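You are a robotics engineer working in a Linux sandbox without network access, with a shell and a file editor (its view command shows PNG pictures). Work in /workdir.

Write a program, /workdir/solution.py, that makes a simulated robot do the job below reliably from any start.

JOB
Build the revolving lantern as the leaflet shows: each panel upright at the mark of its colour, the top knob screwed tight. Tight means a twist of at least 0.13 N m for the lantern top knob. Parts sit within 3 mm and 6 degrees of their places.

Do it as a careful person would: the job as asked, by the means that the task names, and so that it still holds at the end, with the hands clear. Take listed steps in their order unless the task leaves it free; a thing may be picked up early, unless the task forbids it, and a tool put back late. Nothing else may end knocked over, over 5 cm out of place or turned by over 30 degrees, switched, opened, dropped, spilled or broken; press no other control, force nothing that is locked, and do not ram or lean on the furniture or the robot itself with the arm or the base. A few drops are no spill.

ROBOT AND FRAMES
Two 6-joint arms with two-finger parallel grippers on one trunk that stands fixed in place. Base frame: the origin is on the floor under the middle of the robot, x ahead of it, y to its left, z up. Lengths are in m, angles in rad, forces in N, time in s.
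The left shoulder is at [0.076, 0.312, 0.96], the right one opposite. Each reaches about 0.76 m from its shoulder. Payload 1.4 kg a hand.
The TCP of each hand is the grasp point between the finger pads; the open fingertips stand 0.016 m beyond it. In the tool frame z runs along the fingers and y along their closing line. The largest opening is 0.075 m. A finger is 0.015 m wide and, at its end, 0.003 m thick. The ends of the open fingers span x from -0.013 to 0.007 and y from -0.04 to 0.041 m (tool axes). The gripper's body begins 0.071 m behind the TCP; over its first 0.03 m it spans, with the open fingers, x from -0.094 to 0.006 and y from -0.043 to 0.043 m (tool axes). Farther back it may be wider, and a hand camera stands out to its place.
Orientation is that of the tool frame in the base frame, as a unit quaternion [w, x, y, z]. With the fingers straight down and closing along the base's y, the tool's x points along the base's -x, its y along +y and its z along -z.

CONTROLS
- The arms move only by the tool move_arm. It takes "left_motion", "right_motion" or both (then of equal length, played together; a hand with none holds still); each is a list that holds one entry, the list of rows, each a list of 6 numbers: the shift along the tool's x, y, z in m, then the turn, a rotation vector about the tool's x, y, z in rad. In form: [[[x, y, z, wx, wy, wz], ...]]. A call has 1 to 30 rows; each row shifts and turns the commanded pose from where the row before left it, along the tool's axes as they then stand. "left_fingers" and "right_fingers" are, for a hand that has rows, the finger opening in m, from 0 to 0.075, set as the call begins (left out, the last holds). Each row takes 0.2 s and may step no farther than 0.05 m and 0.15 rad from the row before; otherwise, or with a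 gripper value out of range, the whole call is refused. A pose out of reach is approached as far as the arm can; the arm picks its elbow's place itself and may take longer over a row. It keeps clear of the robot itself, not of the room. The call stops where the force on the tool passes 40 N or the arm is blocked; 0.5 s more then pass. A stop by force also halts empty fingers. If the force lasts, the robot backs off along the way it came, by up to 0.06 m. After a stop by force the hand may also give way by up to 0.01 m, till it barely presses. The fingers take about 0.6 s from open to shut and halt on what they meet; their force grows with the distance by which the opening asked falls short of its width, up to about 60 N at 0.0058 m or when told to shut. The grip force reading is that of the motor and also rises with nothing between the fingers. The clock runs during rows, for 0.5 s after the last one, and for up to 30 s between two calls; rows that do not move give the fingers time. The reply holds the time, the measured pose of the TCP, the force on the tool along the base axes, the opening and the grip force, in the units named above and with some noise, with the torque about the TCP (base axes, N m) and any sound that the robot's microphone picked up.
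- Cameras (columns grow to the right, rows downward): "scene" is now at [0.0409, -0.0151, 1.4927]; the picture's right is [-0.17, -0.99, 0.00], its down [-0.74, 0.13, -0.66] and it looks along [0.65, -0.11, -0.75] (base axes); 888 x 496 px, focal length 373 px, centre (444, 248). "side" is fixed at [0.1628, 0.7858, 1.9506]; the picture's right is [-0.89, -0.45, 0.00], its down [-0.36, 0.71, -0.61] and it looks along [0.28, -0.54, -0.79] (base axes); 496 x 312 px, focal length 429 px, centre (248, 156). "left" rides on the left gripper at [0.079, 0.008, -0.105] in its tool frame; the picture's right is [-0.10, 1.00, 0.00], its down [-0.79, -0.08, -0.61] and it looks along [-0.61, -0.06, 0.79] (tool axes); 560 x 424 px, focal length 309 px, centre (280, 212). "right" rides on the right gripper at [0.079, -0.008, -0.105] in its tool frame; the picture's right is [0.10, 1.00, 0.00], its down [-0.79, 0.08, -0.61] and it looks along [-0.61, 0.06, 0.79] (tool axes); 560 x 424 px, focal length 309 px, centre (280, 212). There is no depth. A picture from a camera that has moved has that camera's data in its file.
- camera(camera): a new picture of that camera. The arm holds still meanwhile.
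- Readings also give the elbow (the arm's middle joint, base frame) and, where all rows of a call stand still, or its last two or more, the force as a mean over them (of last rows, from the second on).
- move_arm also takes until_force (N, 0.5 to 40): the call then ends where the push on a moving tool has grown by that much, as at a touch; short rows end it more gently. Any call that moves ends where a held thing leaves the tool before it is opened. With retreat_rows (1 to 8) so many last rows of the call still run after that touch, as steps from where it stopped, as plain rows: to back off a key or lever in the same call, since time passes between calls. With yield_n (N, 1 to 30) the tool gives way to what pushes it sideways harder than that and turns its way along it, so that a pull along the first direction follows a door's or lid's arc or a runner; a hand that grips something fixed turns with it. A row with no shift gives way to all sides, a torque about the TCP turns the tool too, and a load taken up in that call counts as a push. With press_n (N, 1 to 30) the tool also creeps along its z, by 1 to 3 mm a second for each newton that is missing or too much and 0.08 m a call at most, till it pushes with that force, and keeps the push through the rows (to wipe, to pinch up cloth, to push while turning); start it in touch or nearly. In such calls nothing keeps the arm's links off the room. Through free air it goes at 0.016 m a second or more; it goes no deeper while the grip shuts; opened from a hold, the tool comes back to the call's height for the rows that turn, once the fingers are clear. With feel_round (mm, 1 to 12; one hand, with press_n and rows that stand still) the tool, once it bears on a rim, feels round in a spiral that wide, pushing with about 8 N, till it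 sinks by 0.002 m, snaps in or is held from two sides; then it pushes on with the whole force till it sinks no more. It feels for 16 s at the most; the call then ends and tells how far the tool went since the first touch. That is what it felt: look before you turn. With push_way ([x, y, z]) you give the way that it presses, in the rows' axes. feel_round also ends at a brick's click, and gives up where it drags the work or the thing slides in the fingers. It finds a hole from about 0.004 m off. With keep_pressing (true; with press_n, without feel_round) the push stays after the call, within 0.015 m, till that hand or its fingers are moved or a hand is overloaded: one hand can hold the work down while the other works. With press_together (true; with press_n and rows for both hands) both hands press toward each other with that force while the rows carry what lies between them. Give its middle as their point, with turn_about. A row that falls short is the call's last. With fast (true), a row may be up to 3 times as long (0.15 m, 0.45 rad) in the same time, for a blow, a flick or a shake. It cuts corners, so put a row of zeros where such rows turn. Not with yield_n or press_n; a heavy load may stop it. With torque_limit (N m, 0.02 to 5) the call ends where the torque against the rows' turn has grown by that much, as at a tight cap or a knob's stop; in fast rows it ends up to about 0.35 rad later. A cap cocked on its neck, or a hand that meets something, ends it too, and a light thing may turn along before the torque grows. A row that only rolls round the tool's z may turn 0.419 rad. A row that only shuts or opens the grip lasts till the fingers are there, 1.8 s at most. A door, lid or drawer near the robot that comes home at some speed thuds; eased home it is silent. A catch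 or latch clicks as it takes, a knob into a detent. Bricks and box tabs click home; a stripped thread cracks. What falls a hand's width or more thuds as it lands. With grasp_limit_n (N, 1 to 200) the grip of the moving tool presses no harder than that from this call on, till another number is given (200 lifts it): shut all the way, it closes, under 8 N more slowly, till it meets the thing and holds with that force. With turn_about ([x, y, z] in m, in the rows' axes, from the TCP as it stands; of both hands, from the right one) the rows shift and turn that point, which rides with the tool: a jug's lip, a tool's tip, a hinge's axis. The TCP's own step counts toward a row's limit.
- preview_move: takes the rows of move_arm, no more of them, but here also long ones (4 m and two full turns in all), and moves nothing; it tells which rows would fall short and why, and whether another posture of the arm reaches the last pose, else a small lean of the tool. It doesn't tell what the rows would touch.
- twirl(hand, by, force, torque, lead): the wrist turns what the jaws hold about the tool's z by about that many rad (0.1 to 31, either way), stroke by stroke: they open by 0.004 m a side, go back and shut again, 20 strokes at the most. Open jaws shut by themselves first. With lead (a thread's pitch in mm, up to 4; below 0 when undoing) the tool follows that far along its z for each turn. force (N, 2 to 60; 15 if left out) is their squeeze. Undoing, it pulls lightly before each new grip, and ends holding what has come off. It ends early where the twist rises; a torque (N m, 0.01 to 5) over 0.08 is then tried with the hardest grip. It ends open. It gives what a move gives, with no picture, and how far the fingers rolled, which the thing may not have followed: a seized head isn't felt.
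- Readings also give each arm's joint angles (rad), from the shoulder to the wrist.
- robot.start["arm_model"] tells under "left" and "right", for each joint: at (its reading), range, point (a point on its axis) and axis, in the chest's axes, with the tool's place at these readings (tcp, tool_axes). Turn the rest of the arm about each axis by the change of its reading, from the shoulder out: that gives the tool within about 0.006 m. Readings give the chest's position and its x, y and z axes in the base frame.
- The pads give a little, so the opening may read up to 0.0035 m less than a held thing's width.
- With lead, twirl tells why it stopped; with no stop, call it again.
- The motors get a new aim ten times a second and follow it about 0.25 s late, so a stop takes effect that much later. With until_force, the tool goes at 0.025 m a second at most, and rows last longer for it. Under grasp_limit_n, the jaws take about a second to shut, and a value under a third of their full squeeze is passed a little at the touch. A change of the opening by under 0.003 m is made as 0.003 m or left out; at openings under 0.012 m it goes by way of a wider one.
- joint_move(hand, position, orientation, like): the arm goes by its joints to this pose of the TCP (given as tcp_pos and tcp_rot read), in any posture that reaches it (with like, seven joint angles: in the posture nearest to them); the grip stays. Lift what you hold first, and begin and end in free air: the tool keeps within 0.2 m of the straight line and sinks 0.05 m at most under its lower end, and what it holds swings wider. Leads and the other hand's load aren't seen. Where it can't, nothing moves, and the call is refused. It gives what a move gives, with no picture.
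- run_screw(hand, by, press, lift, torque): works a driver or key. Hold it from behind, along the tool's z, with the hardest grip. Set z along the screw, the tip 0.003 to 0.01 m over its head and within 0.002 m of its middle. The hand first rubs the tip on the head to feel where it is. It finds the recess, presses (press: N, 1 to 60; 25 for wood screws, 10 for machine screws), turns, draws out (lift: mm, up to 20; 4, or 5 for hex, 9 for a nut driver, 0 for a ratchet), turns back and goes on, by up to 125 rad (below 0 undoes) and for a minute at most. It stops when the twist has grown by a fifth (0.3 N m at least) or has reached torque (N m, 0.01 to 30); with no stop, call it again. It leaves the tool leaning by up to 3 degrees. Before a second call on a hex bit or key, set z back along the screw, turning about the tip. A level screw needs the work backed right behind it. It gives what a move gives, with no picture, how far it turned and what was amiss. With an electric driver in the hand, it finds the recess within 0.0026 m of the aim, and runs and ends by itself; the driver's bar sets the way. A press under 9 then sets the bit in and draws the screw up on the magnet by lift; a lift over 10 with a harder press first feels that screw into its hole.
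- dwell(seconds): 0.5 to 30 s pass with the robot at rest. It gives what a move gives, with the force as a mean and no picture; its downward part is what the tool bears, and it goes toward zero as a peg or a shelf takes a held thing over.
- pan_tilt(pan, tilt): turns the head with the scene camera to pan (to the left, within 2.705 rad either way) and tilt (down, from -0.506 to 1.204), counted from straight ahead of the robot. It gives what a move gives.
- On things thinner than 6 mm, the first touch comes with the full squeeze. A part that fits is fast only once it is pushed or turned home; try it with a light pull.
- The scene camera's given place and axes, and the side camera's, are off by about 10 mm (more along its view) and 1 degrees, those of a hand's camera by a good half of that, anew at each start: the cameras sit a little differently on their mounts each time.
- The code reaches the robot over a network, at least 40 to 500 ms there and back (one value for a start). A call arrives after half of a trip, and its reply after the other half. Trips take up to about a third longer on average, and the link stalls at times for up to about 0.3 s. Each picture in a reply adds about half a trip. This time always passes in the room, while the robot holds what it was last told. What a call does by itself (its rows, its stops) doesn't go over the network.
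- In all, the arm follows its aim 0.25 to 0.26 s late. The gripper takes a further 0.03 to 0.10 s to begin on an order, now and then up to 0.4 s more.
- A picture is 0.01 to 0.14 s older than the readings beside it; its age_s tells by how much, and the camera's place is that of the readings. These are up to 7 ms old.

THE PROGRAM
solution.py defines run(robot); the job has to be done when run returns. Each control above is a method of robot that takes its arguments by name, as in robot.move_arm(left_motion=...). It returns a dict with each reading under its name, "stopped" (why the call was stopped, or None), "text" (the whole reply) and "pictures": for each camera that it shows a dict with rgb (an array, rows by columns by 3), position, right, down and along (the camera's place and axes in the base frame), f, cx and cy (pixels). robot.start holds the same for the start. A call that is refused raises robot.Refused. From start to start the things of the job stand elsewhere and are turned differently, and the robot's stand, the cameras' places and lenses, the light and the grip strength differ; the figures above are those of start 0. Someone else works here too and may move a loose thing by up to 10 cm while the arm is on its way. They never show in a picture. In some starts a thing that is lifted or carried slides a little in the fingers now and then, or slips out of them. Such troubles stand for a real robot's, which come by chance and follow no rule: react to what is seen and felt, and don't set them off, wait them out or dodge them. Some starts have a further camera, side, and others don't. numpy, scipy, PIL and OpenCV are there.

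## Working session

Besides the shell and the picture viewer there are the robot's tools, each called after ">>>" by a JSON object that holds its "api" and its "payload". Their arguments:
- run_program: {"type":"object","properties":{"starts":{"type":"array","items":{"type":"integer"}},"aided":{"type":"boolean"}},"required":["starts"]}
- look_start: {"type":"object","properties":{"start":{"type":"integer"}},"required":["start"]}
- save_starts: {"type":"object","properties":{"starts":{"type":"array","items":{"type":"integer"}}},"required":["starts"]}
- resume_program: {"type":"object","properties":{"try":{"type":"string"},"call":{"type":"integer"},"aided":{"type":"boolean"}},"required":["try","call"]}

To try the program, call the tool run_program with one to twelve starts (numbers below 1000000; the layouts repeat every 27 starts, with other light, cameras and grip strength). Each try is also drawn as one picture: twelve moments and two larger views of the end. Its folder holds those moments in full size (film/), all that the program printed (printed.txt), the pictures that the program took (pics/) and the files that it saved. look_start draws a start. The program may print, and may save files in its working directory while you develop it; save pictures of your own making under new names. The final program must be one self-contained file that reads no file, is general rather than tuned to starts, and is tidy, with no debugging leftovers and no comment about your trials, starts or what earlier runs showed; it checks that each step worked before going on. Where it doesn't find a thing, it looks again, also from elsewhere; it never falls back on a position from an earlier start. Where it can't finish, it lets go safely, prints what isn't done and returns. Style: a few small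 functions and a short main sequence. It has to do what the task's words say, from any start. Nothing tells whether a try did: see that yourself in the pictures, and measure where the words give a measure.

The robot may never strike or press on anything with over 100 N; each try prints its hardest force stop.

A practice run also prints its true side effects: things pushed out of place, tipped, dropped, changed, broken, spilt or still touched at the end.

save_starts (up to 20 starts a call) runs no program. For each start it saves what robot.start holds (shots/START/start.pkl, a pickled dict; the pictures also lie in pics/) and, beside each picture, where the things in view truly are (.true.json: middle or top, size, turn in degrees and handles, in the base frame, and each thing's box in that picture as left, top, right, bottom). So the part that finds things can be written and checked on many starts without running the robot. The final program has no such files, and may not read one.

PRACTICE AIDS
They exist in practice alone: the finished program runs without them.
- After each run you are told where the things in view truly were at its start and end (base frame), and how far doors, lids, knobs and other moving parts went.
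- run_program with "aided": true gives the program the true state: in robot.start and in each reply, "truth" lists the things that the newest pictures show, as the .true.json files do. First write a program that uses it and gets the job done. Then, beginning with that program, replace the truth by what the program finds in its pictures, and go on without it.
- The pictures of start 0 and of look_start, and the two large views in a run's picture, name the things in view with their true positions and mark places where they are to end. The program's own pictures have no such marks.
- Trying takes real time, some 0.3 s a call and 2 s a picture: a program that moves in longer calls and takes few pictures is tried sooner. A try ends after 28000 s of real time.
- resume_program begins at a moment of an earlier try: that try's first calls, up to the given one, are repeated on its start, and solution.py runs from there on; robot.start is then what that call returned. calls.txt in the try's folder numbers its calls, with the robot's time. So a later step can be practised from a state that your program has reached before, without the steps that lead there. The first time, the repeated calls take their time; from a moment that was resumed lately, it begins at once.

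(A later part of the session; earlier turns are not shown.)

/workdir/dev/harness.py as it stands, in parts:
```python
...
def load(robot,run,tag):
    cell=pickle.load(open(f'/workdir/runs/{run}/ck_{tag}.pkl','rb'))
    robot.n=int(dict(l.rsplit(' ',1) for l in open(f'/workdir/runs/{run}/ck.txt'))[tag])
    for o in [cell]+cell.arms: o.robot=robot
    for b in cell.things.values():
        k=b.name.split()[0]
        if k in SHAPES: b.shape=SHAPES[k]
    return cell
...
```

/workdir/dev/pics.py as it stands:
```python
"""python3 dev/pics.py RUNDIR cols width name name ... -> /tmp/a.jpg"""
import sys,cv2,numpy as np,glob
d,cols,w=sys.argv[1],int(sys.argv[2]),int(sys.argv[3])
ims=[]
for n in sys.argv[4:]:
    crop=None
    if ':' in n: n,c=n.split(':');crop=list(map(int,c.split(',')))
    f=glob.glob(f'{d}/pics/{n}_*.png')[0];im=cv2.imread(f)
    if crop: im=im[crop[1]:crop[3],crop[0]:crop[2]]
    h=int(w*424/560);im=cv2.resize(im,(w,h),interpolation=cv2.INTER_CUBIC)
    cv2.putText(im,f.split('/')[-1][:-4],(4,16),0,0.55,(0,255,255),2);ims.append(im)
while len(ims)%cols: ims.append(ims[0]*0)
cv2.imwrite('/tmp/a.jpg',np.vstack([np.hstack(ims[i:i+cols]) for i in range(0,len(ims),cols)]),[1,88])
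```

View /workdir/runs/040_start173/film.png

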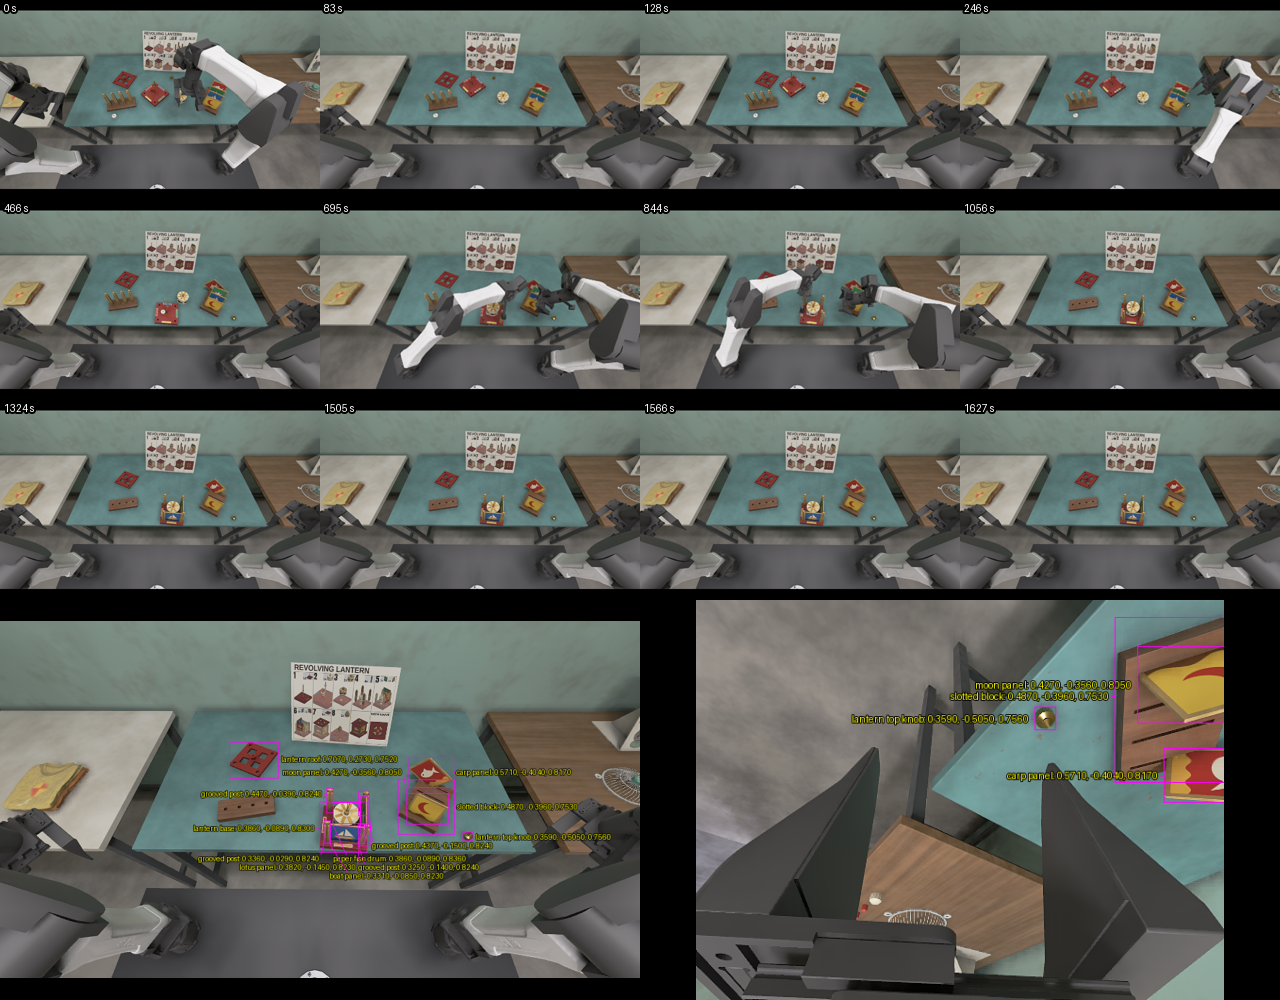

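View /workdir/runs/040_start154/film.png

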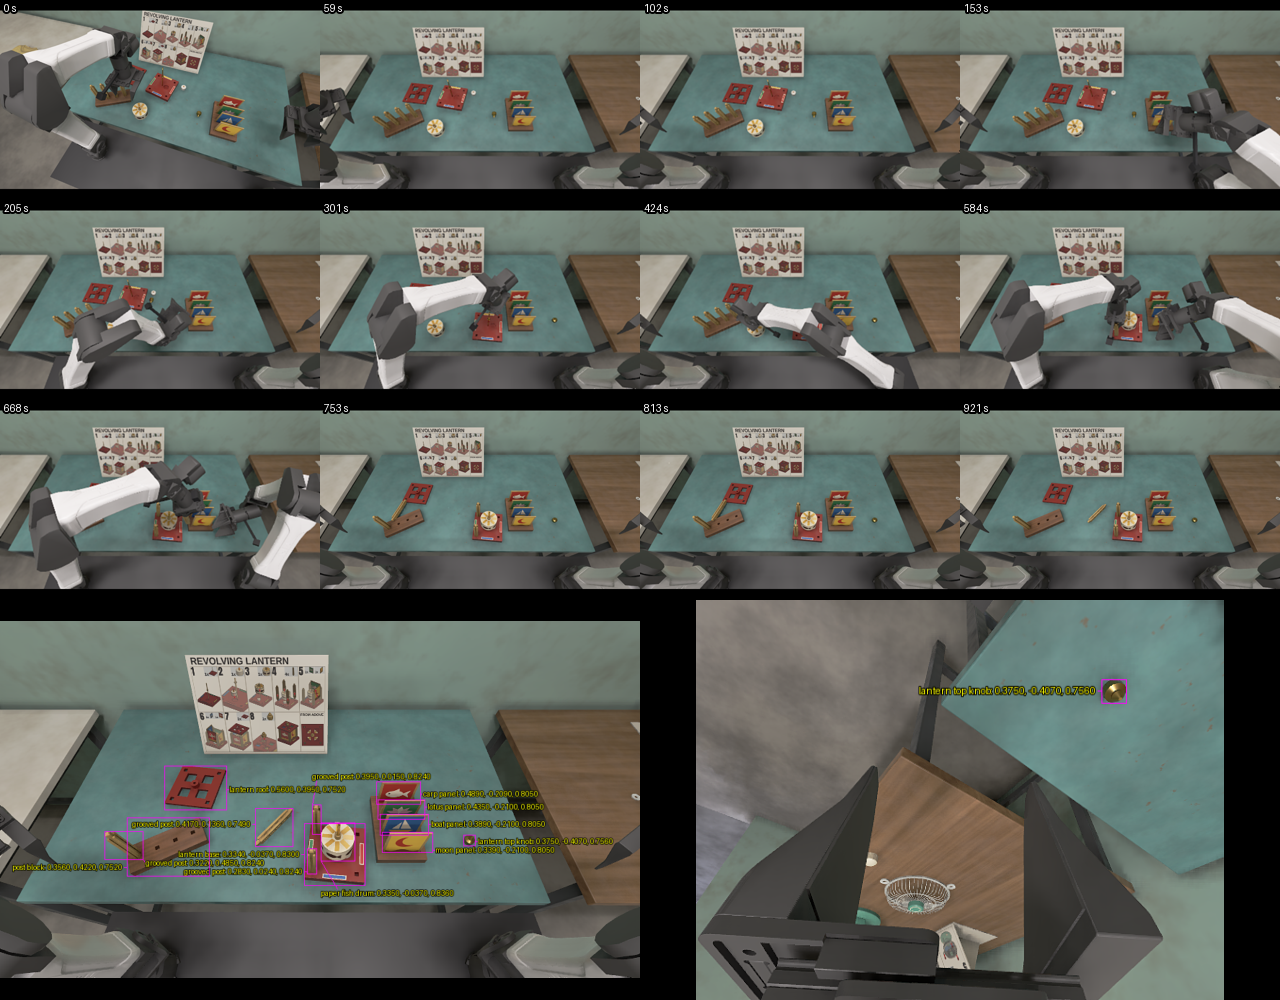

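View /workdir/runs/040_start189/film.png

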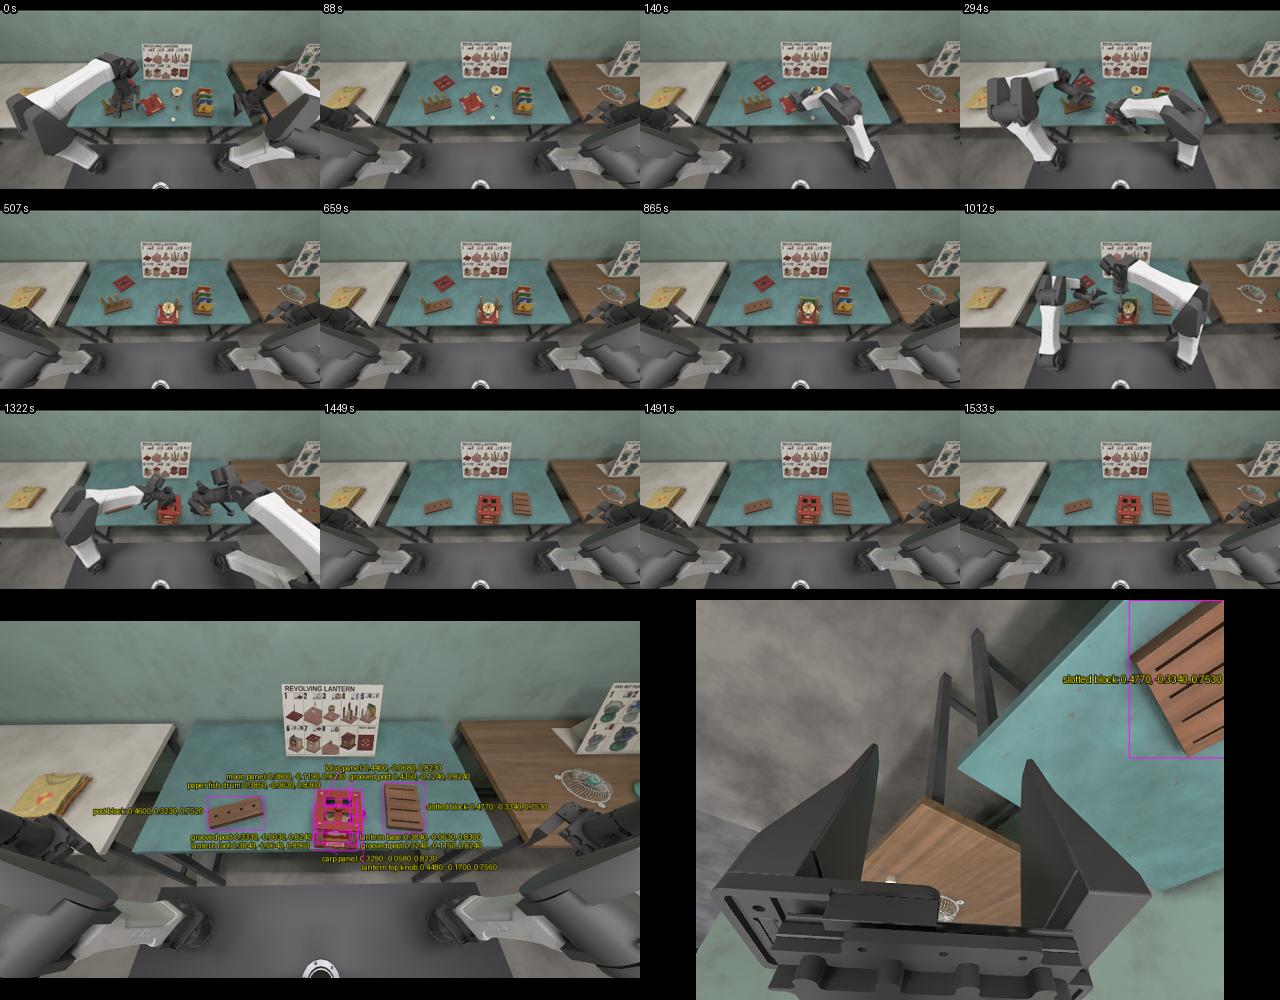

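```bash
cd /workdir; d=runs/040_start173; S=300,60,700,360; python3 dev/pics.py $d 4 480 81:$S 83 98 101 103 109:$S 111 128 130 133 212:$S 258:$S 327:$S 486 545 547; cp /tmp/a.jpg /tmp/b.jpg; sed -n 72,135p $d/calls.txt | awk '{printf "%s:%s:%s ",$1,$2,substr($4,1,1)}'; d=runs/040_start154; python3 dev/pics.py $d 4 480 322 323 329 331 342 344 348 349 356 358 362 364 388 391 395 398
```

```text
72:226.4:m 73:228.8:m 74:229.1:c 75:233.5:m 76:233.8:c 77:240.4:m 78:240.7:c 79:242.2:m 80:244.4:m 81:246.4:m 82:249.1:m 83:249.4:c 84:253.7:m 85:254.0:c 86:255.4:m 87:257.9:m 88:259.9:m 89:261.9:m 90:263.6:m 91:265.0:m 92:266.0:m 93:279.2:m 94:281.2:m 95:283.3:m 96:284.5:m 97:285.7:m 98:287.3:m 99:289.1:m 100:289.4:c 101:292.3:m 102:292.6:c 103:296.3:m 104:296.6:c 105:298.1:m 106:300.5:m 107:302.5:m 108:303.7:m 109:305.1:m 110:306.1:m 111:322.9:m 112:324.1:m 113:326.1:m 114:328.3:m 115:330.3:m 116:331.5:m 117:332.7:m 118:334.3:m 119:340.8:m 120:341.1:c 121:352.1:m 122:357.5:m 123:357.8:c 124:359.3:m 125:361.5:m 126:363.5:m 127:365.5:m 128:366.9:m 129:368.1:m 130:369.3:m 131:370.5:m 132:376.7:m 133:378.7:m 134:380.7:m 135:381.9:m Traceback (most recent call last):
  File "/workdir/dev/pics.py", line 8, in <module>
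    f=glob.glob(f'{d}/pics/{n}_*.png')[0];im=cv2.imread(f)
      ~~~~~~~~~~~~~~~~~~~~~~~~~~~~~~~~^^^
IndexError: list index out of range
```

View /tmp/b.jpg

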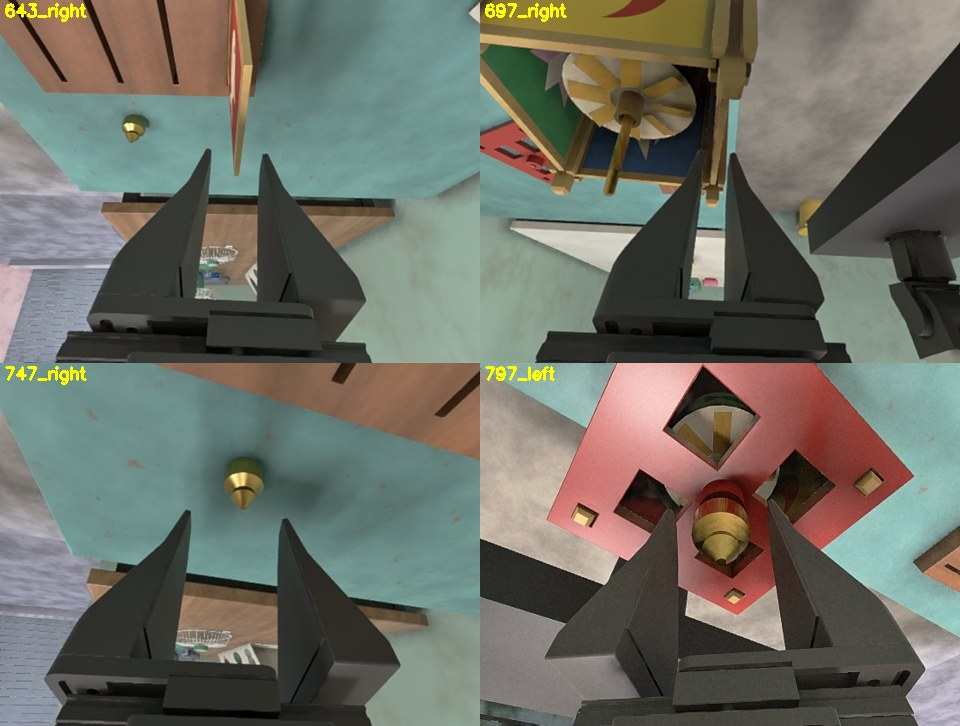

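View /tmp/a.jpg

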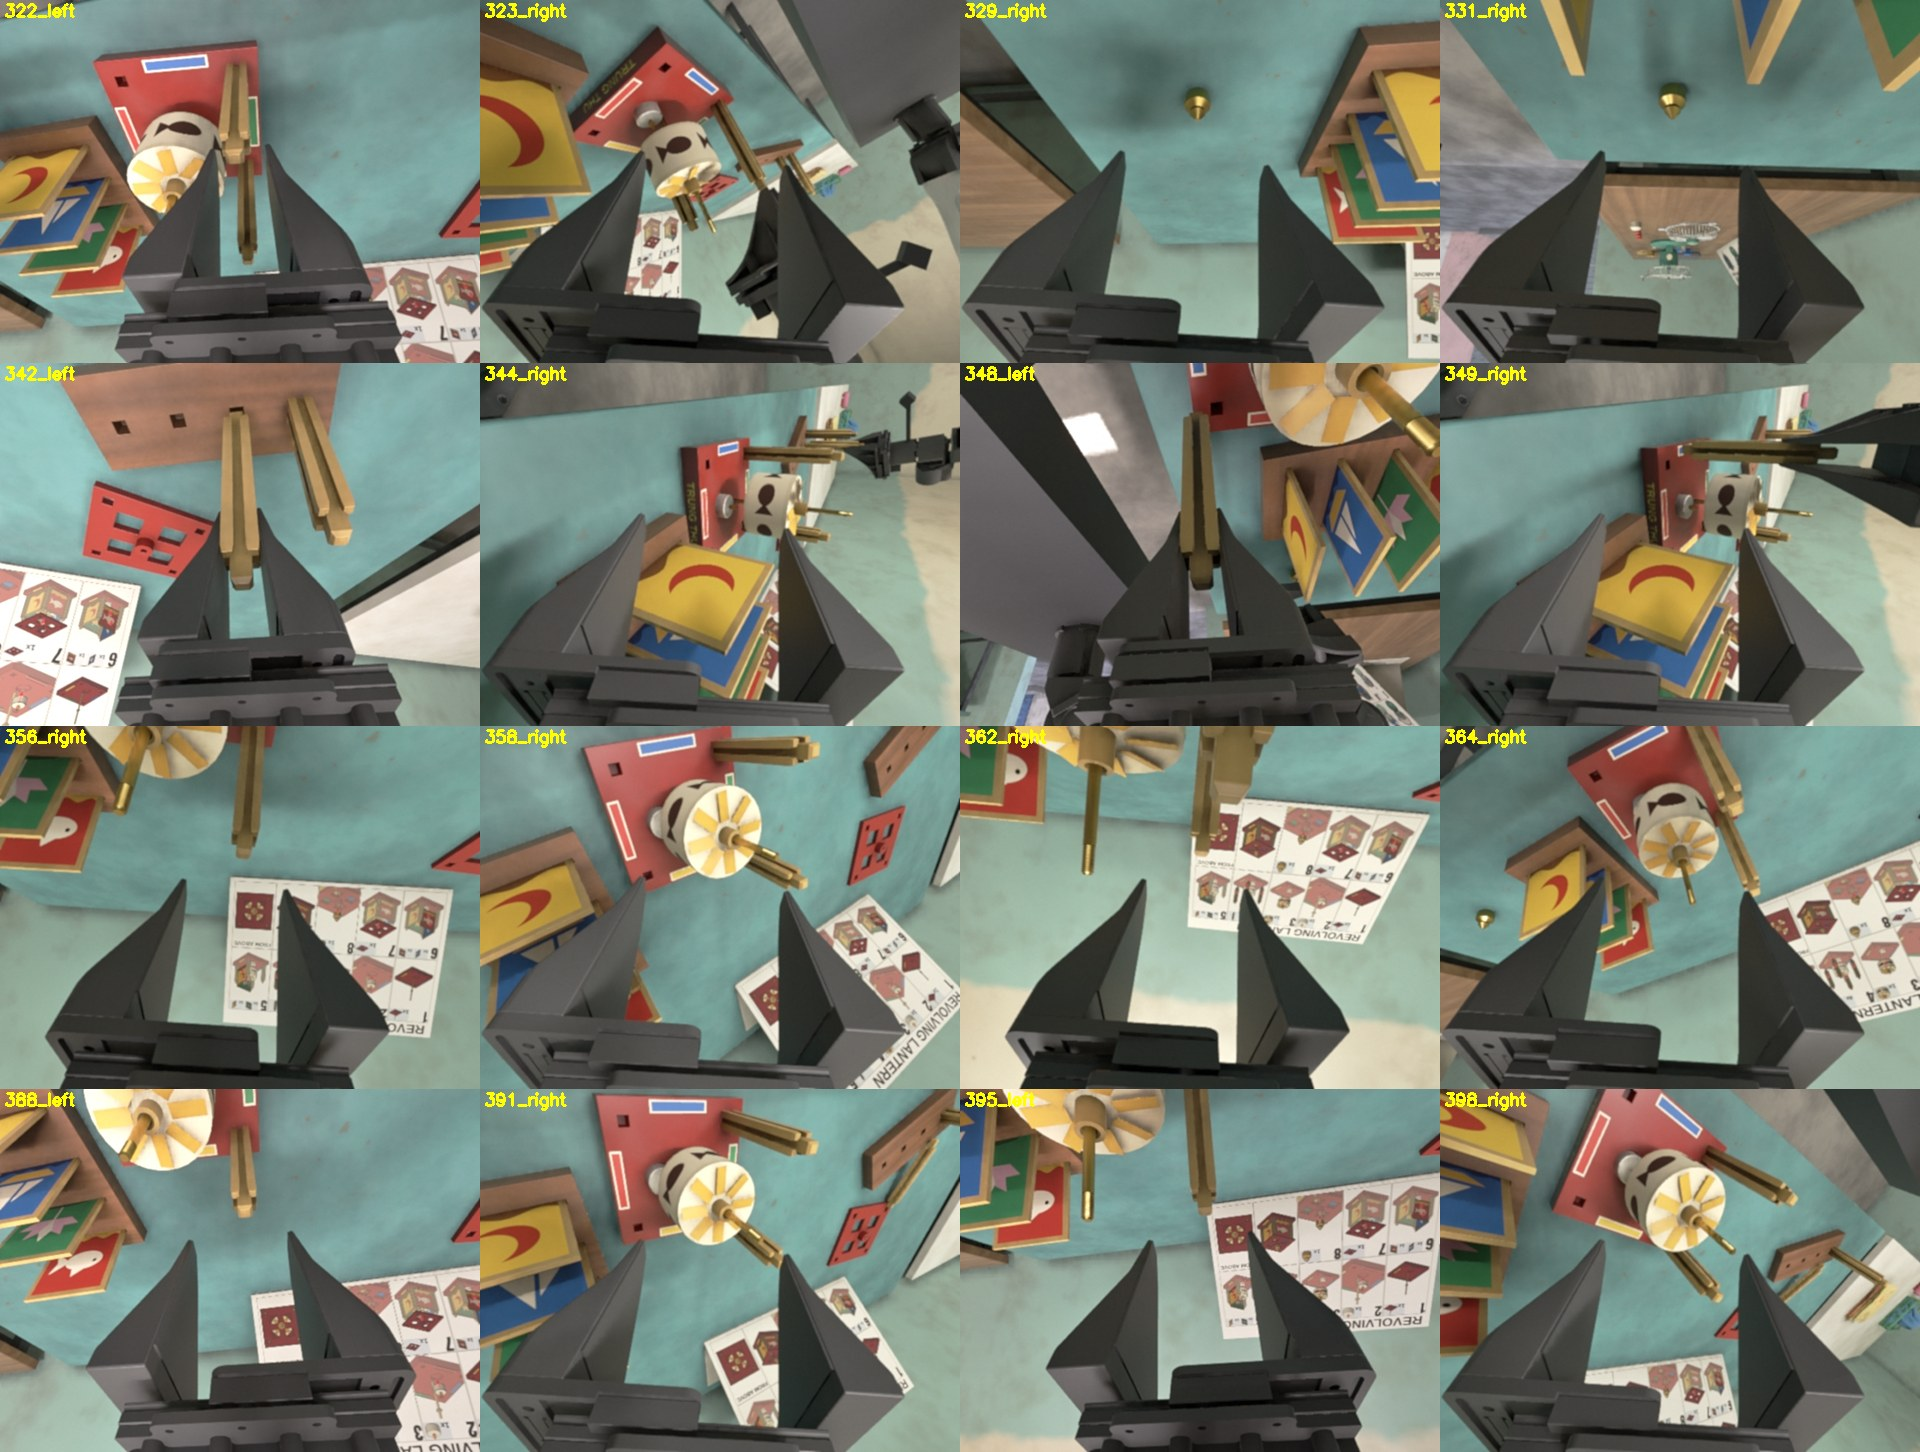

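```bash
cd /workdir; cat src/p4_vision.py
```

```text
# ---------------------------------------------------------------- seeing

# Per material: mean and spread of log red/green, log blue/green and log brightness, against the table's.
TINTS = {
    "table": ([0.01, 0.0, -0.1], [0.05, 0.035, 0.3]),
    "red": ([0.92, -0.08, -0.35], [0.19, 0.05, 0.35]),
    "wood": ([0.43, -0.38, -0.35], [0.05, 0.07, 0.45]),
    "block": ([0.51, -0.19, -0.4], [0.05, 0.05, 0.3]),
    "brass": ([0.35, -0.54, -0.45], [0.12, 0.09, 0.35]),
    "white": ([0.28, -0.07, 0.2], [0.06, 0.06, 0.25]),
    "yellow": ([0.44, -0.72, -0.05], [0.06, 0.11, 0.3]),
    "green": ([-0.2, -0.31, -0.5], [0.14, 0.07, 0.35]),
    "blue": ([-0.12, 0.34, -0.4], [0.12, 0.1, 0.35]),
    "grey": ([0.25, -0.02, -0.85], [0.06, 0.045, 0.3]),
    "other": ([0.4, -0.1, -0.3], [0.6, 0.5, 1.2]),
}
GOLDEN = [M["wood"], M["brass"], M["yellow"]]


def likeness(tint):
    """Per material, how much each pixel looks like it."""
    looks = []
    for mean, spread in TINTS.values():
        d2 = (((tint - np.float32(mean)) / np.float32(spread)) ** 2).sum(-1)
        looks.append((1 + d2 / 8) ** -5.5 / np.prod(spread))
    looks = np.array(looks, np.float32)
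    looks /= looks.sum(0)
    wood, brass, yellow = looks[GOLDEN]
    looks[GOLDEN] = wood + 0.7 * brass, brass + 0.7 * (wood + yellow), yellow + 0.7 * brass
    return looks


def sample(image, pixels):
    """The image's values at these places; the middle of its first pixel is (0.5, 0.5)."""
    xy = (pixels.reshape(len(pixels), -1, 2) - 0.5).astype(np.float32)
    values = cv2.remap(image, xy, None, cv2.INTER_LINEAR, borderMode=cv2.BORDER_REPLICATE)
    return values.reshape(pixels.shape[:-1] + image.shape[2:])


def camera_pose(picture):
    axes = np.array([picture["right"], picture["down"], picture["along"]]).T
    return frame(Rotation.from_matrix(axes).as_matrix(), picture["position"])


def filled(hulls, size):
    """A square mask of the convex hulls of these sets of pixels, and its centre of area."""
    mask = np.zeros((size, size), np.uint8)
    for pixels in hulls:
        cv2.fillConvexPoly(mask, cv2.convexHull((16 * pixels).round().astype(np.int32)), 1, shift=4)
    return mask, np.argwhere(mask.T).mean(0)


class View:
    """A picture, the place of its camera and how much each pixel looks like each material."""

    def __init__(self, picture, pose, earlier_tint=None):
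        self.image, self.pose = picture["rgb"].astype(np.float32), pose
        self.f, self.centre = picture["f"], np.array([picture["cx"], picture["cy"]])
        self.size = np.array(self.image.shape[1::-1])
        logs = np.log(cv2.GaussianBlur(self.image, (0, 0), 0.6) + 10)
        tint = np.dstack([logs[..., 0] - logs[..., 1], logs[..., 2] - logs[..., 1], logs.mean(2)])
        self.table_tint = self.find_table_tint(tint, earlier_tint)
        self.looks = likeness(tint - self.table_tint)

    def find_table_tint(self, tint, earlier):
        pixels = np.mgrid[4:self.size[0]:8, 4:self.size[1]:8].reshape(2, -1).T
        spots = self.on_level(pixels, TABLE)
        values = tint[pixels[:, 1], pixels[:, 0]][(np.abs(spots[:, :2] - [0.55, 0]) < [0.3, 0.55]).all(1)]
        teal = values[(values[:, 0] < -0.08) & (np.abs(values[:, 1]) < 0.22) & (values[:, 2] > 4)]
        if len(teal) < 100 and earlier is not None:
            return earlier
        return np.median(teal, axis=0) if len(teal) else np.array([-0.26, 0, 4.95])

    @property
    def eye(self):
        return self.pose[:3, 3]

    def project(self, points):
        local = (points - self.eye) @ self.pose[:3, :3]
        return local[..., :2] / np.maximum(local[..., 2:], 0.01) * self.f + self.centre

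    def rays(self, pixels):
        return unit(np.c_[(pixels - self.centre) / self.f, np.ones(len(pixels))]) @ self.pose[:3, :3].T

    def on_level(self, pixels, height):
        rays = self.rays(pixels)
        return self.eye + rays * ((height - self.eye[2]) / np.minimum(rays[:, 2:], -1e-3))

    def inside(self, pixels, border=3):
        return ((pixels > border) & (pixels < self.size - border)).all(-1)

    def unexplained(self, bodies):
        """The looks, with what these bodies account for made to look like the table."""
        looks = self.looks.copy()
        for body in bodies:
            for material, points in body.shape.solids:
                points = apply(body.pose, points)
                if ((points - self.eye) @ self.pose[:3, 2]).min() > 0.02:
                    outline = cv2.convexHull(self.project(points).round().astype(np.int32))
                    for m in {M[material], *GOLDEN, M["white" if body.name in MARKS else material]}:
                        cv2.fillConvexPoly(looks[m], outline, 0)
                        cv2.polylines(looks[m], [outline], True, 0, 3)
        looks[M["table"]] = np.minimum(looks[M["table"]] + (self.looks - looks).sum(0), 1)
        return looks

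    def read(self, looks, points, materials):
        """How much the places of these points look like their materials; nothing outside the picture."""
        pixels = self.project(points)
        x, y = np.moveaxis(np.clip(pixels, 0, self.size - 1).astype(int), -1, 0)
        return looks[materials, y, x] * self.inside(pixels, 0)

    def stencil(self, bodies, others=(), across=16):
        """A grid of points over the bodies as they would show: points, materials, which are on them and which beside."""
        pixels = np.clip(self.project(np.vstack([apply(b.pose, b.shape.corners) for b in bodies])),
                         -self.size, 2 * self.size)
        low, high = pixels.min(0), pixels.max(0)
        step = max(np.sqrt(np.prod(high - low)) / across, 1)
        grid = np.mgrid[low[0] - 1.5 * step:high[0] + 2 * step:step, low[1] - 1.5 * step:high[1] + 2 * step:step]
        rays = self.rays(grid.reshape(2, -1).T)
        depth, material, owner = cast([*bodies, *others], self.eye, rays)
        on = (owner >= 0) & (owner < len(bodies))
        beside = cv2.dilate(on.reshape(grid.shape[1:]).astype(np.uint8), np.ones((3, 3))).ravel().astype(bool) & ~on
        depth[beside] = np.median(depth[on]) if on.any() else 1
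        keep = on | beside
        return self.eye + rays[keep] * depth[keep, None], material[keep], on[keep], beside[keep]

    def agreement(self, bodies, others, materials=MATERIALS[:-1]):
        """How much the picture looks like the bodies where it should show these materials, and at how many points."""
        points, material, on, _ = self.stencil(bodies, others, across=60)
        use = on & np.isin(material, [M[name] for name in materials]) & self.inside(self.project(points))
        return self.read(self.looks, points[use], material[use]).sum() / max(use.sum(), 1), use.sum()

    def overlaps(self, body, turns):
        """Per turn of the body, how well its outline covers the patch that stands out from the table there, 0 to 1."""
        step = norm(body.shape.corners - body.shape.middle).max() * self.f / norm(body.middle - self.eye) / 32
        grid = self.project(body.middle) + np.mgrid[-48:48, -48:48].T * step
        own, table = (sample(self.looks[material], grid) for material in (body.shape.material[0], M["table"]))
        seen = cv2.dilate(np.uint8(own > 0.5), cv2.getStructuringElement(cv2.MORPH_ELLIPSE, (11, 11))) & (table < 0.05)
        patches = cv2.connectedComponents(seen)[1]
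        seen, scores = seen & (patches == patches[48, 48]), np.zeros(len(turns))
        for n, R in enumerate(turns if seen.any() else []):
            hulls = [(self.project(body.middle + (points - body.shape.middle) @ R.T) - grid[0, 0]) / step
                     for _, points in body.shape.solids]
            mask, centre = filled(hulls, 96)
            scale = np.clip(np.sqrt(seen.sum() / mask.sum()), 0.95, 1.1)
            mask, _ = filled([(pixels - centre) * scale + np.argwhere(seen.T).mean(0) for pixels in hulls], 96)
            scores[n] = (mask & seen).sum() / (mask | seen).sum()
        return scores


class Outline:
    """The points of the bodies' edges that a view should show, and the materials on their two sides."""

    def __init__(self, view, bodies, others, creases=False):
        rows = []
        for number, body in enumerate(bodies):
            shape, T = body.shape, body.pose
            sights = unit(apply(inverse(T), view.eye) - shape.points)
            facing = np.einsum("nsk,nk->ns", shape.sides, sights) > 0
            use = (facing[:, 0] != facing[:, 1]) | facing.all(1) & shape.sharp & creases
            use &= ~shape.flat.any(1) | (np.abs((shape.flat * sights).sum(1)) > 0.2)
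            ways = shape.tangents[use] * shape.length[use, None]
            rows.append(np.c_[apply(T, shape.points[use]), ways @ T[:3, :3].T, np.full(use.sum(), number)])
        rows = np.vstack(rows)
        rows = rows[view.inside(view.project(rows[:, :3])) & ((rows[:, :3] - view.eye) @ view.pose[:3, 2] > 0.02)]
        points, pixels = rows[:, :3], view.project(rows[:, :3])
        along = view.project(points + rows[:, 3:6]) - pixels
        normals = unit(along)[:, ::-1] * [1, -1]
        rays = view.rays(np.vstack([pixels, pixels - 1.2 * normals, pixels + 1.2 * normals]))
        depth, material, owner = (a.reshape(3, -1) for a in cast(bodies + others, view.eye, rays))
        distance = norm(points - view.eye)
        own = (owner[1:] >= 0) & (owner[1:] < len(bodies))
        clear = (depth[0] > distance - 1 * MM) & (own | (depth[1:] > distance - 1 * MM)).all(0)
        keep = clear & own.any(0) & (creases | (material[1] != material[2]))
        self.view, self.points, self.pixels, self.normals = view, points[keep], pixels[keep], normals[keep]
        self.bodies, self.number = bodies, rows[keep, 6].astype(int)
        self.material, self.own = material[1:, keep], own[:, keep] & (material[1:, keep] != M["other"])
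        self.weight = np.minimum(norm(along[keep]) / 4, 1) * np.where(self.material[0] == self.material[1], 0.3, 1)

    def measure(self, reach):
        """Score each place across each edge point: is an edge there, with the right materials beside it?"""
        steps = np.arange(-reach - 2, reach + 2.1, 0.5)
        lines = self.pixels[:, None] + self.normals[:, None] * steps[:, None]
        tangents = self.normals[:, None, ::-1] * [1, -1]
        colours = sum(sample(self.view.image, lines + t * tangents) for t in (-1.2, 0, 1.2)) / 3
        change = norm(colours[:, 5:-3] - colours[:, 3:-5])
        step = np.zeros(change.shape)
        for side in (0, 1):
            for material in np.unique(self.material[side, self.own[side]]):
                rows = self.own[side] & (self.material[side] == material)
                look = sample(self.view.looks[material], lines[rows])
                near = np.maximum(*((look[:, :-8], look[:, 2:-6]), (look[:, 8:], look[:, 6:-2]))[side])
                far = (look[:, 8:], look[:, :-8])[side]
                behind = self.material[1 - side, rows, None]
                contrast = np.where(behind == material, far, 1 - np.where(behind == M["other"], 0.6, 0.85) * far)
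                step[rows] += near * contrast / self.own[:, rows].sum(0)[:, None]
        peak = np.pad((change[:, 1:-1] >= change[:, :-2]) & (change[:, 1:-1] > change[:, 2:]), ((0, 0), (1, 1)))
        before, after = np.roll(change, 1, 1), np.roll(change, -1, 1)
        self.offsets = steps[4:-4] + peak * 0.25 * (after - before) / (2 * change - before - after + 1e-6)
        self.scores = peak * step * change / (change + 12)

    def motion(self, play):
        """How far each point moves across its edge, in pixels, as the play's things shift and turn."""
        local = apply(inverse(self.view.pose), self.points)
        slope = np.c_[self.normals, -(self.normals * local[:, :2]).sum(1) / local[:, 2]] * self.view.f / local[:, 2:]
        slope = slope @ self.view.pose[:3, :3].T @ play.pivot[:3, :3]
        moved = np.array([(body in play.bodies()) - (self.view in play.things) for body in self.bodies])
        return np.c_[slope, np.cross(apply(inverse(play.pivot), self.points), slope)] * moved[self.number, None]


class Play(namedtuple("Play", "things pivot spread")):
    """How far some bodies or views may be off together, along and about the pivot frame's axes (mm, degrees)."""

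    def bodies(self):
        return [body for thing in self.things if isinstance(thing, Body) for body in thing.family()]


class Match(namedtuple("Match", "found shown information")):
    """Per body, how much of its edges a fit has found and how much should show; and how well the plays are known."""

    def share(self, *bodies):
        return sum(self.found[body] for body in bodies) / (self.count(*bodies) + 1)

    def count(self, *bodies):
        return sum(self.shown[body] for body in bodies)


def fit(views, plays, world, reaches=(12, 5, 2.5, 2), fixed=()):
    """Move things within their plays till their edges, and those of the fixed bodies, lie on the views' edges."""
    bodies = list(dict.fromkeys([*fixed, *(body for play in plays for body in play.bodies())]))
    others = [body for body in world if body not in bodies]
    prior = np.diag(np.ravel([play.spread * np.repeat([MM, DEG], 3) for play in plays]) ** -2)
    so_far, found, shown, information = np.zeros(len(prior)), [0] * len(bodies), [0] * len(bodies), 0 * prior
    for reach in reaches:
        outlines = [o for o in (Outline(v, bodies, others, creases=reach <= 2) for v in views) if len(o.points)]
        if not outlines:
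            break
        for outline in outlines:
            outline.measure(reach)
        J = np.vstack([np.hstack([outline.motion(play) for play in plays]) for outline in outlines])
        offsets, scores, weight, number = (np.concatenate([getattr(outline, name) for outline in outlines])
                                           for name in ("offsets", "scores", "weight", "number"))
        d = np.zeros(len(prior))
        for width in np.geomspace(reach * 0.6, max(reach * 0.12, 0.5), 8):
            vote = scores ** 2 * np.exp(-0.5 * ((offsets - (J @ d)[:, None]) / width) ** 2)
            w = weight * vote.sum(1) / (vote.sum(1) + 0.05) / max(width, 0.7) ** 2
            aim = (vote * offsets).sum(1) / (vote.sum(1) + 1e-9)
            information = J.T @ (J * w[:, None])
            d = np.linalg.solve(information + prior, J.T @ (w * aim) - prior @ so_far)
        hit = ((scores > 0.15) & (np.abs(offsets - (J @ d)[:, None]) < 1)).any(1)
        found, shown = np.bincount(number, weight * hit, len(bodies)), np.bincount(number, weight, len(bodies))
        so_far += d
        for play, step in zip(plays, d.reshape(-1, 6)):
            for thing in play.things:
                thing.pose = play.pivot @ nudge(step) @ inverse(play.pivot) @ thing.pose
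    return Match(dict(zip(bodies, found)), dict(zip(bodies, shown)), information)


def on_table(body, spread=(15, 15, 1.5, 0.5, 0.5, 15)):
    return Play([body], frame(p=body.middle), spread)


def resting(shape, R, spot, level=TABLE):
    """The pose of a shape that lies so turned on a level, with its middle over the spot."""
    return frame(R, np.r_[spot[:2] - (R @ shape.middle)[:2], level - (shape.corners @ R[2]).min()])


def level_at(spots, blocks):
    """How high a thing rests with its middle over these spots: on one of the blocks, or on the table."""
    level = np.full(np.shape(spots)[:-1], TABLE)
    for block in blocks:
        size = block.shape.solids[0][1].max(0)
        level[(np.abs((spots[..., :2] - block.pose[:2, 3]) @ block.pose[:2, :2]) < size[:2]).all(-1)] = TABLE + size[2]
    return level


def likely_poses(view, body, looks, turns, area, blocks):
    """Where, between the area's two corners, the picture looks like the body at rest: scores and poses, best first."""
    size = np.sort(np.ptp(body.shape.corners, axis=0))[1]
    main, found = body.shape.material[0], []
    step = np.clip(size / 10, 2.5 * MM, 10 * MM)
    spots = np.mgrid[area[0, 0]:area[1, 0]:step, area[0, 1]:area[1, 1]:step].reshape(2, -1).T
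    spots = np.c_[spots, level_at(spots, blocks)]
    blur = max(view.f * size / norm(spots.mean(0) - view.eye) / 6, 0.5)
    seen = cv2.GaussianBlur(looks[list(set(body.shape.material) - {M["other"]})].sum(0), (0, 0), blur)
    spots = spots[view.read(seen[None], spots + min(size / 2, 12 * MM) * UP, 0) > 0.15]
    tiles = np.c_[np.round(spots[:, :2] / (0.2 * (view.eye[2] - TABLE))), spots[:, 2]]
    for tile in np.unique(tiles, axis=0):
        near = spots[(tiles == tile).all(1)]
        for R in turns:
            body.pose = resting(body.shape, R, near.mean(0), tile[2])
            points, material, on, beside = view.stencil(body.family())
            solid = on & (material != M["other"])
            points = points + (near - near.mean(0))[:, None]
            within, around = (mask / max(mask.sum(), 1) for mask in (solid, beside))
            scores = view.read(looks, points, np.where(solid, material, main)) @ (within - 0.5 * around)
            scores *= 0.3 + 0.7 * view.read(looks, points, M["table"]) @ around
            found.append((scores.max(), resting(body.shape, R, near[scores.argmax()], tile[2])))
    return sorted(found, key=first, reverse=True)


def search(view, body, world, turns, area, blocks=()):
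    """Put the body where the view shows it best, and tell how well it fits there, from 0 to 1."""
    before, tried, best = body.pose, [], (0, body.pose)
    looks = view.unexplained([other for other in world if other not in body.family()])
    for score, pose in likely_poses(view, body, looks, turns, area, blocks):
        if score < 0.1 or len(tried) == 4:
            break
        if all(norm(pose[:3, 3] - other[:3, 3]) > 0.015 or norm(gap(pose, other)[3:]) > 20 * DEG for other in tried):
            tried.append(pose)
            body.pose = pose
            share = fit([view], [on_table(body)], world).share(*body.family())
            best = max(best, (np.sqrt(share * score), body.pose), key=first)
    body.pose = best[1] if best[0] else before
    return best[0]
```

```bash
cd /workdir; d=runs/040_start173; S=480,100,760,310; python3 dev/pics.py $d 4 480 081:$S 083 098 101 103 109:$S 111 128 258:$S 260 278 281 327:$S 486 545 547; grep -n "m$" /dev/null; sed -n 228,275p $d/calls.txt | awk '{printf "%s:%s:%s ",$1,$2,substr($4,1,1)}'
```

```text
228:557.2:m 229:558.4:m 230:559.4:m 231:561.0:m 232:563.0:m 233:565.0:m 234:566.2:m 235:567.2:m 236:568.4:m 237:570.0:m 238:573.2:m 239:573.5:c 240:578.4:m 241:582.1:m 242:582.4:c 243:584.4:m 244:586.6:m 245:588.5:m 246:590.5:m 247:591.6:m 248:593.0:m 249:594.0:m 250:594.4:c 251:601.5:m 252:601.8:c 253:610.4:m 254:610.6:c 255:611.2:c 256:613.8:m 257:615.6:m 258:615.9:c 259:616.4:c 260:619.4:m 261:621.7:m 262:622.0:c 263:622.5:c 264:625.6:m 265:627.8:m 266:628.1:c 267:628.6:c 268:631.4:m 269:631.7:c 270:632.2:c 271:634.8:m 272:636.6:m 273:638.4:m 274:639.8:m 275:640.8:m 
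```

View /tmp/a.jpg

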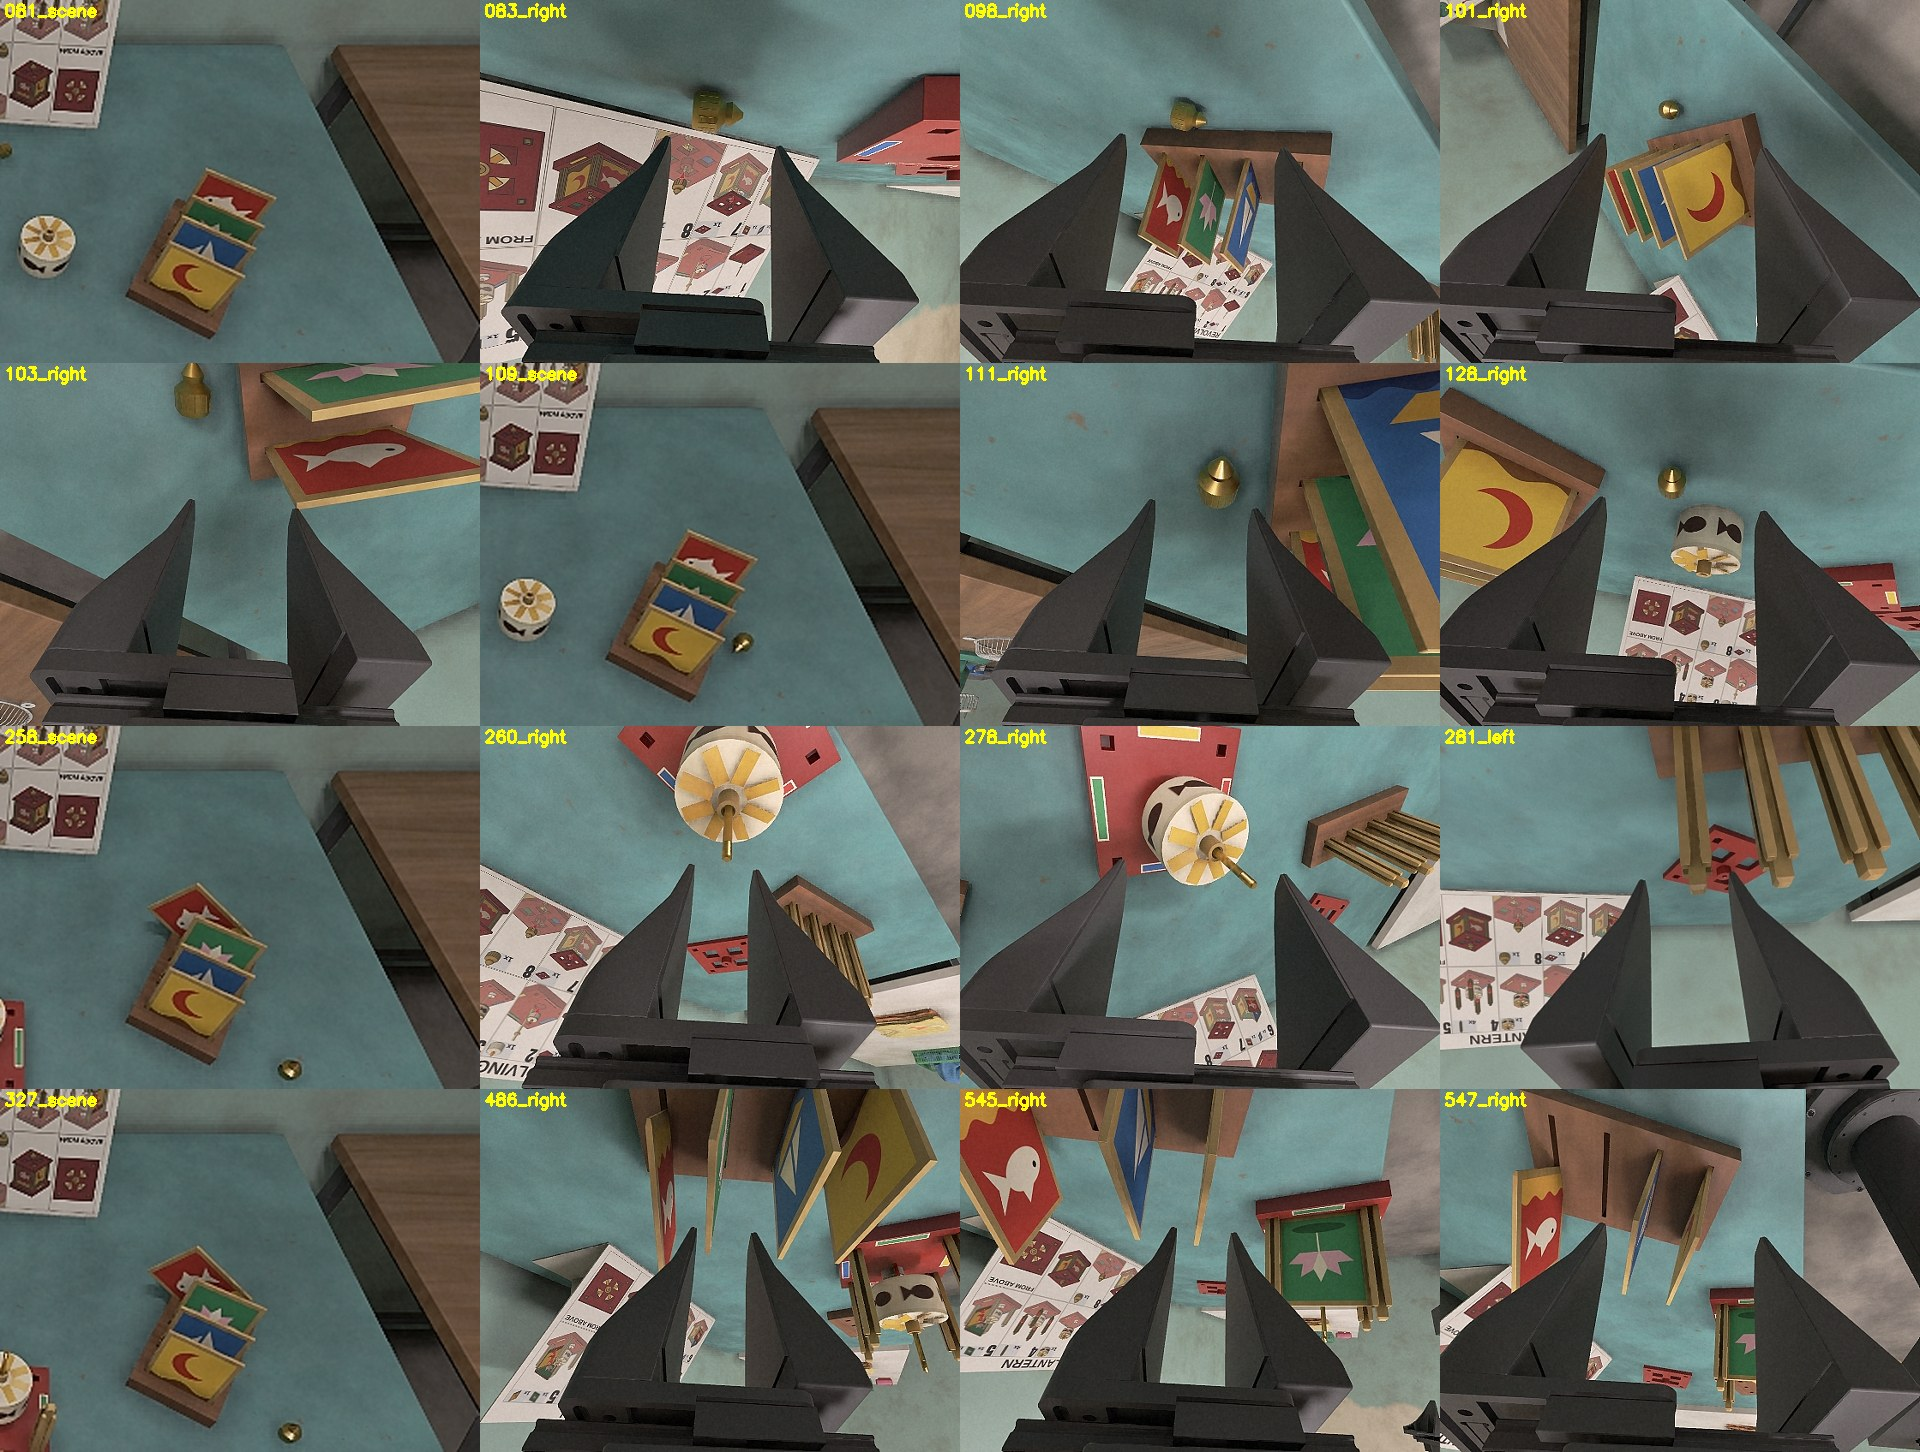

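```bash
cd /workdir; d=runs/040_start173; S=480,100,760,310; python3 dev/pics.py $d 4 480 130 133 151 154 175 179 189 192 209 212:$S 214 222; cp /tmp/a.jpg /tmp/b.jpg; python3 - <<'E'
import json,numpy as np,glob
for n in '083 098 101 103 111 128 130 133 151'.split():
    j=json.load(open(glob.glob(f'/workdir/runs/040_start173/pics/{n}_*.json')[0]));print(n,j['position'],j['along'])
E
d=runs/040_start189; S=330,100,680,365;python3 dev/pics.py $d 4 480 067:$S 069 085 089 109 113 147:$S 149 165 167 218:$S 610:$S;  sed -n 50,90p $d/calls.txt | awk '{printf "%s:%s:%s ",$1,$2,substr($4,1,1)}'
```

```text
083 [0.5562, -0.2051, 0.8054] [0.8447, 0.5352, -0.0053]
098 [0.2523, -0.5988, 0.9106] [0.7741, 0.4957, -0.3939]
101 [0.1874, -0.318, 0.9879] [0.82, -0.2161, -0.53]
103 [0.4157, -0.4593, 0.9679] [0.5981, -0.366, -0.713]
111 [0.3523, -0.4176, 0.8782] [0.6497, -0.5689, -0.5043]
128 [0.2086, -0.1899, 0.9058] [0.9236, -0.0084, -0.3832]
130 [0.2277, -0.0862, 0.9116] [0.8351, -0.318, -0.4489]
133 [0.2589, -0.22, 0.8426] [0.9621, 0.0433, -0.2693]
151 [0.2122, -0.6577, 0.9091] [0.6921, 0.6086, -0.3882]
50:164.9:m 51:165.2:c 52:166.7:m 53:168.9:m 54:170.9:m 55:172.1:m 56:173.5:m 57:174.5:m 58:180.5:m 59:182.5:m 60:183.9:m 61:185.1:m 62:186.6:m 63:190.7:m 64:191.1:c 65:201.5:m 66:207.8:m 67:208.0:c 68:209.6:m 69:211.8:m 70:213.5:m 71:215.5:m 72:216.7:m 73:218.2:m 74:219.4:m 75:220.4:m 76:224.2:m 77:226.2:m 78:228.5:m 79:229.7:m 80:230.7:m 81:231.8:m 82:233.0:m 83:234.6:m 84:237.0:m 85:237.2:c 86:256.6:m 87:260.5:m 88:260.8:c 89:262.4:m 90:264.6:m 
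```

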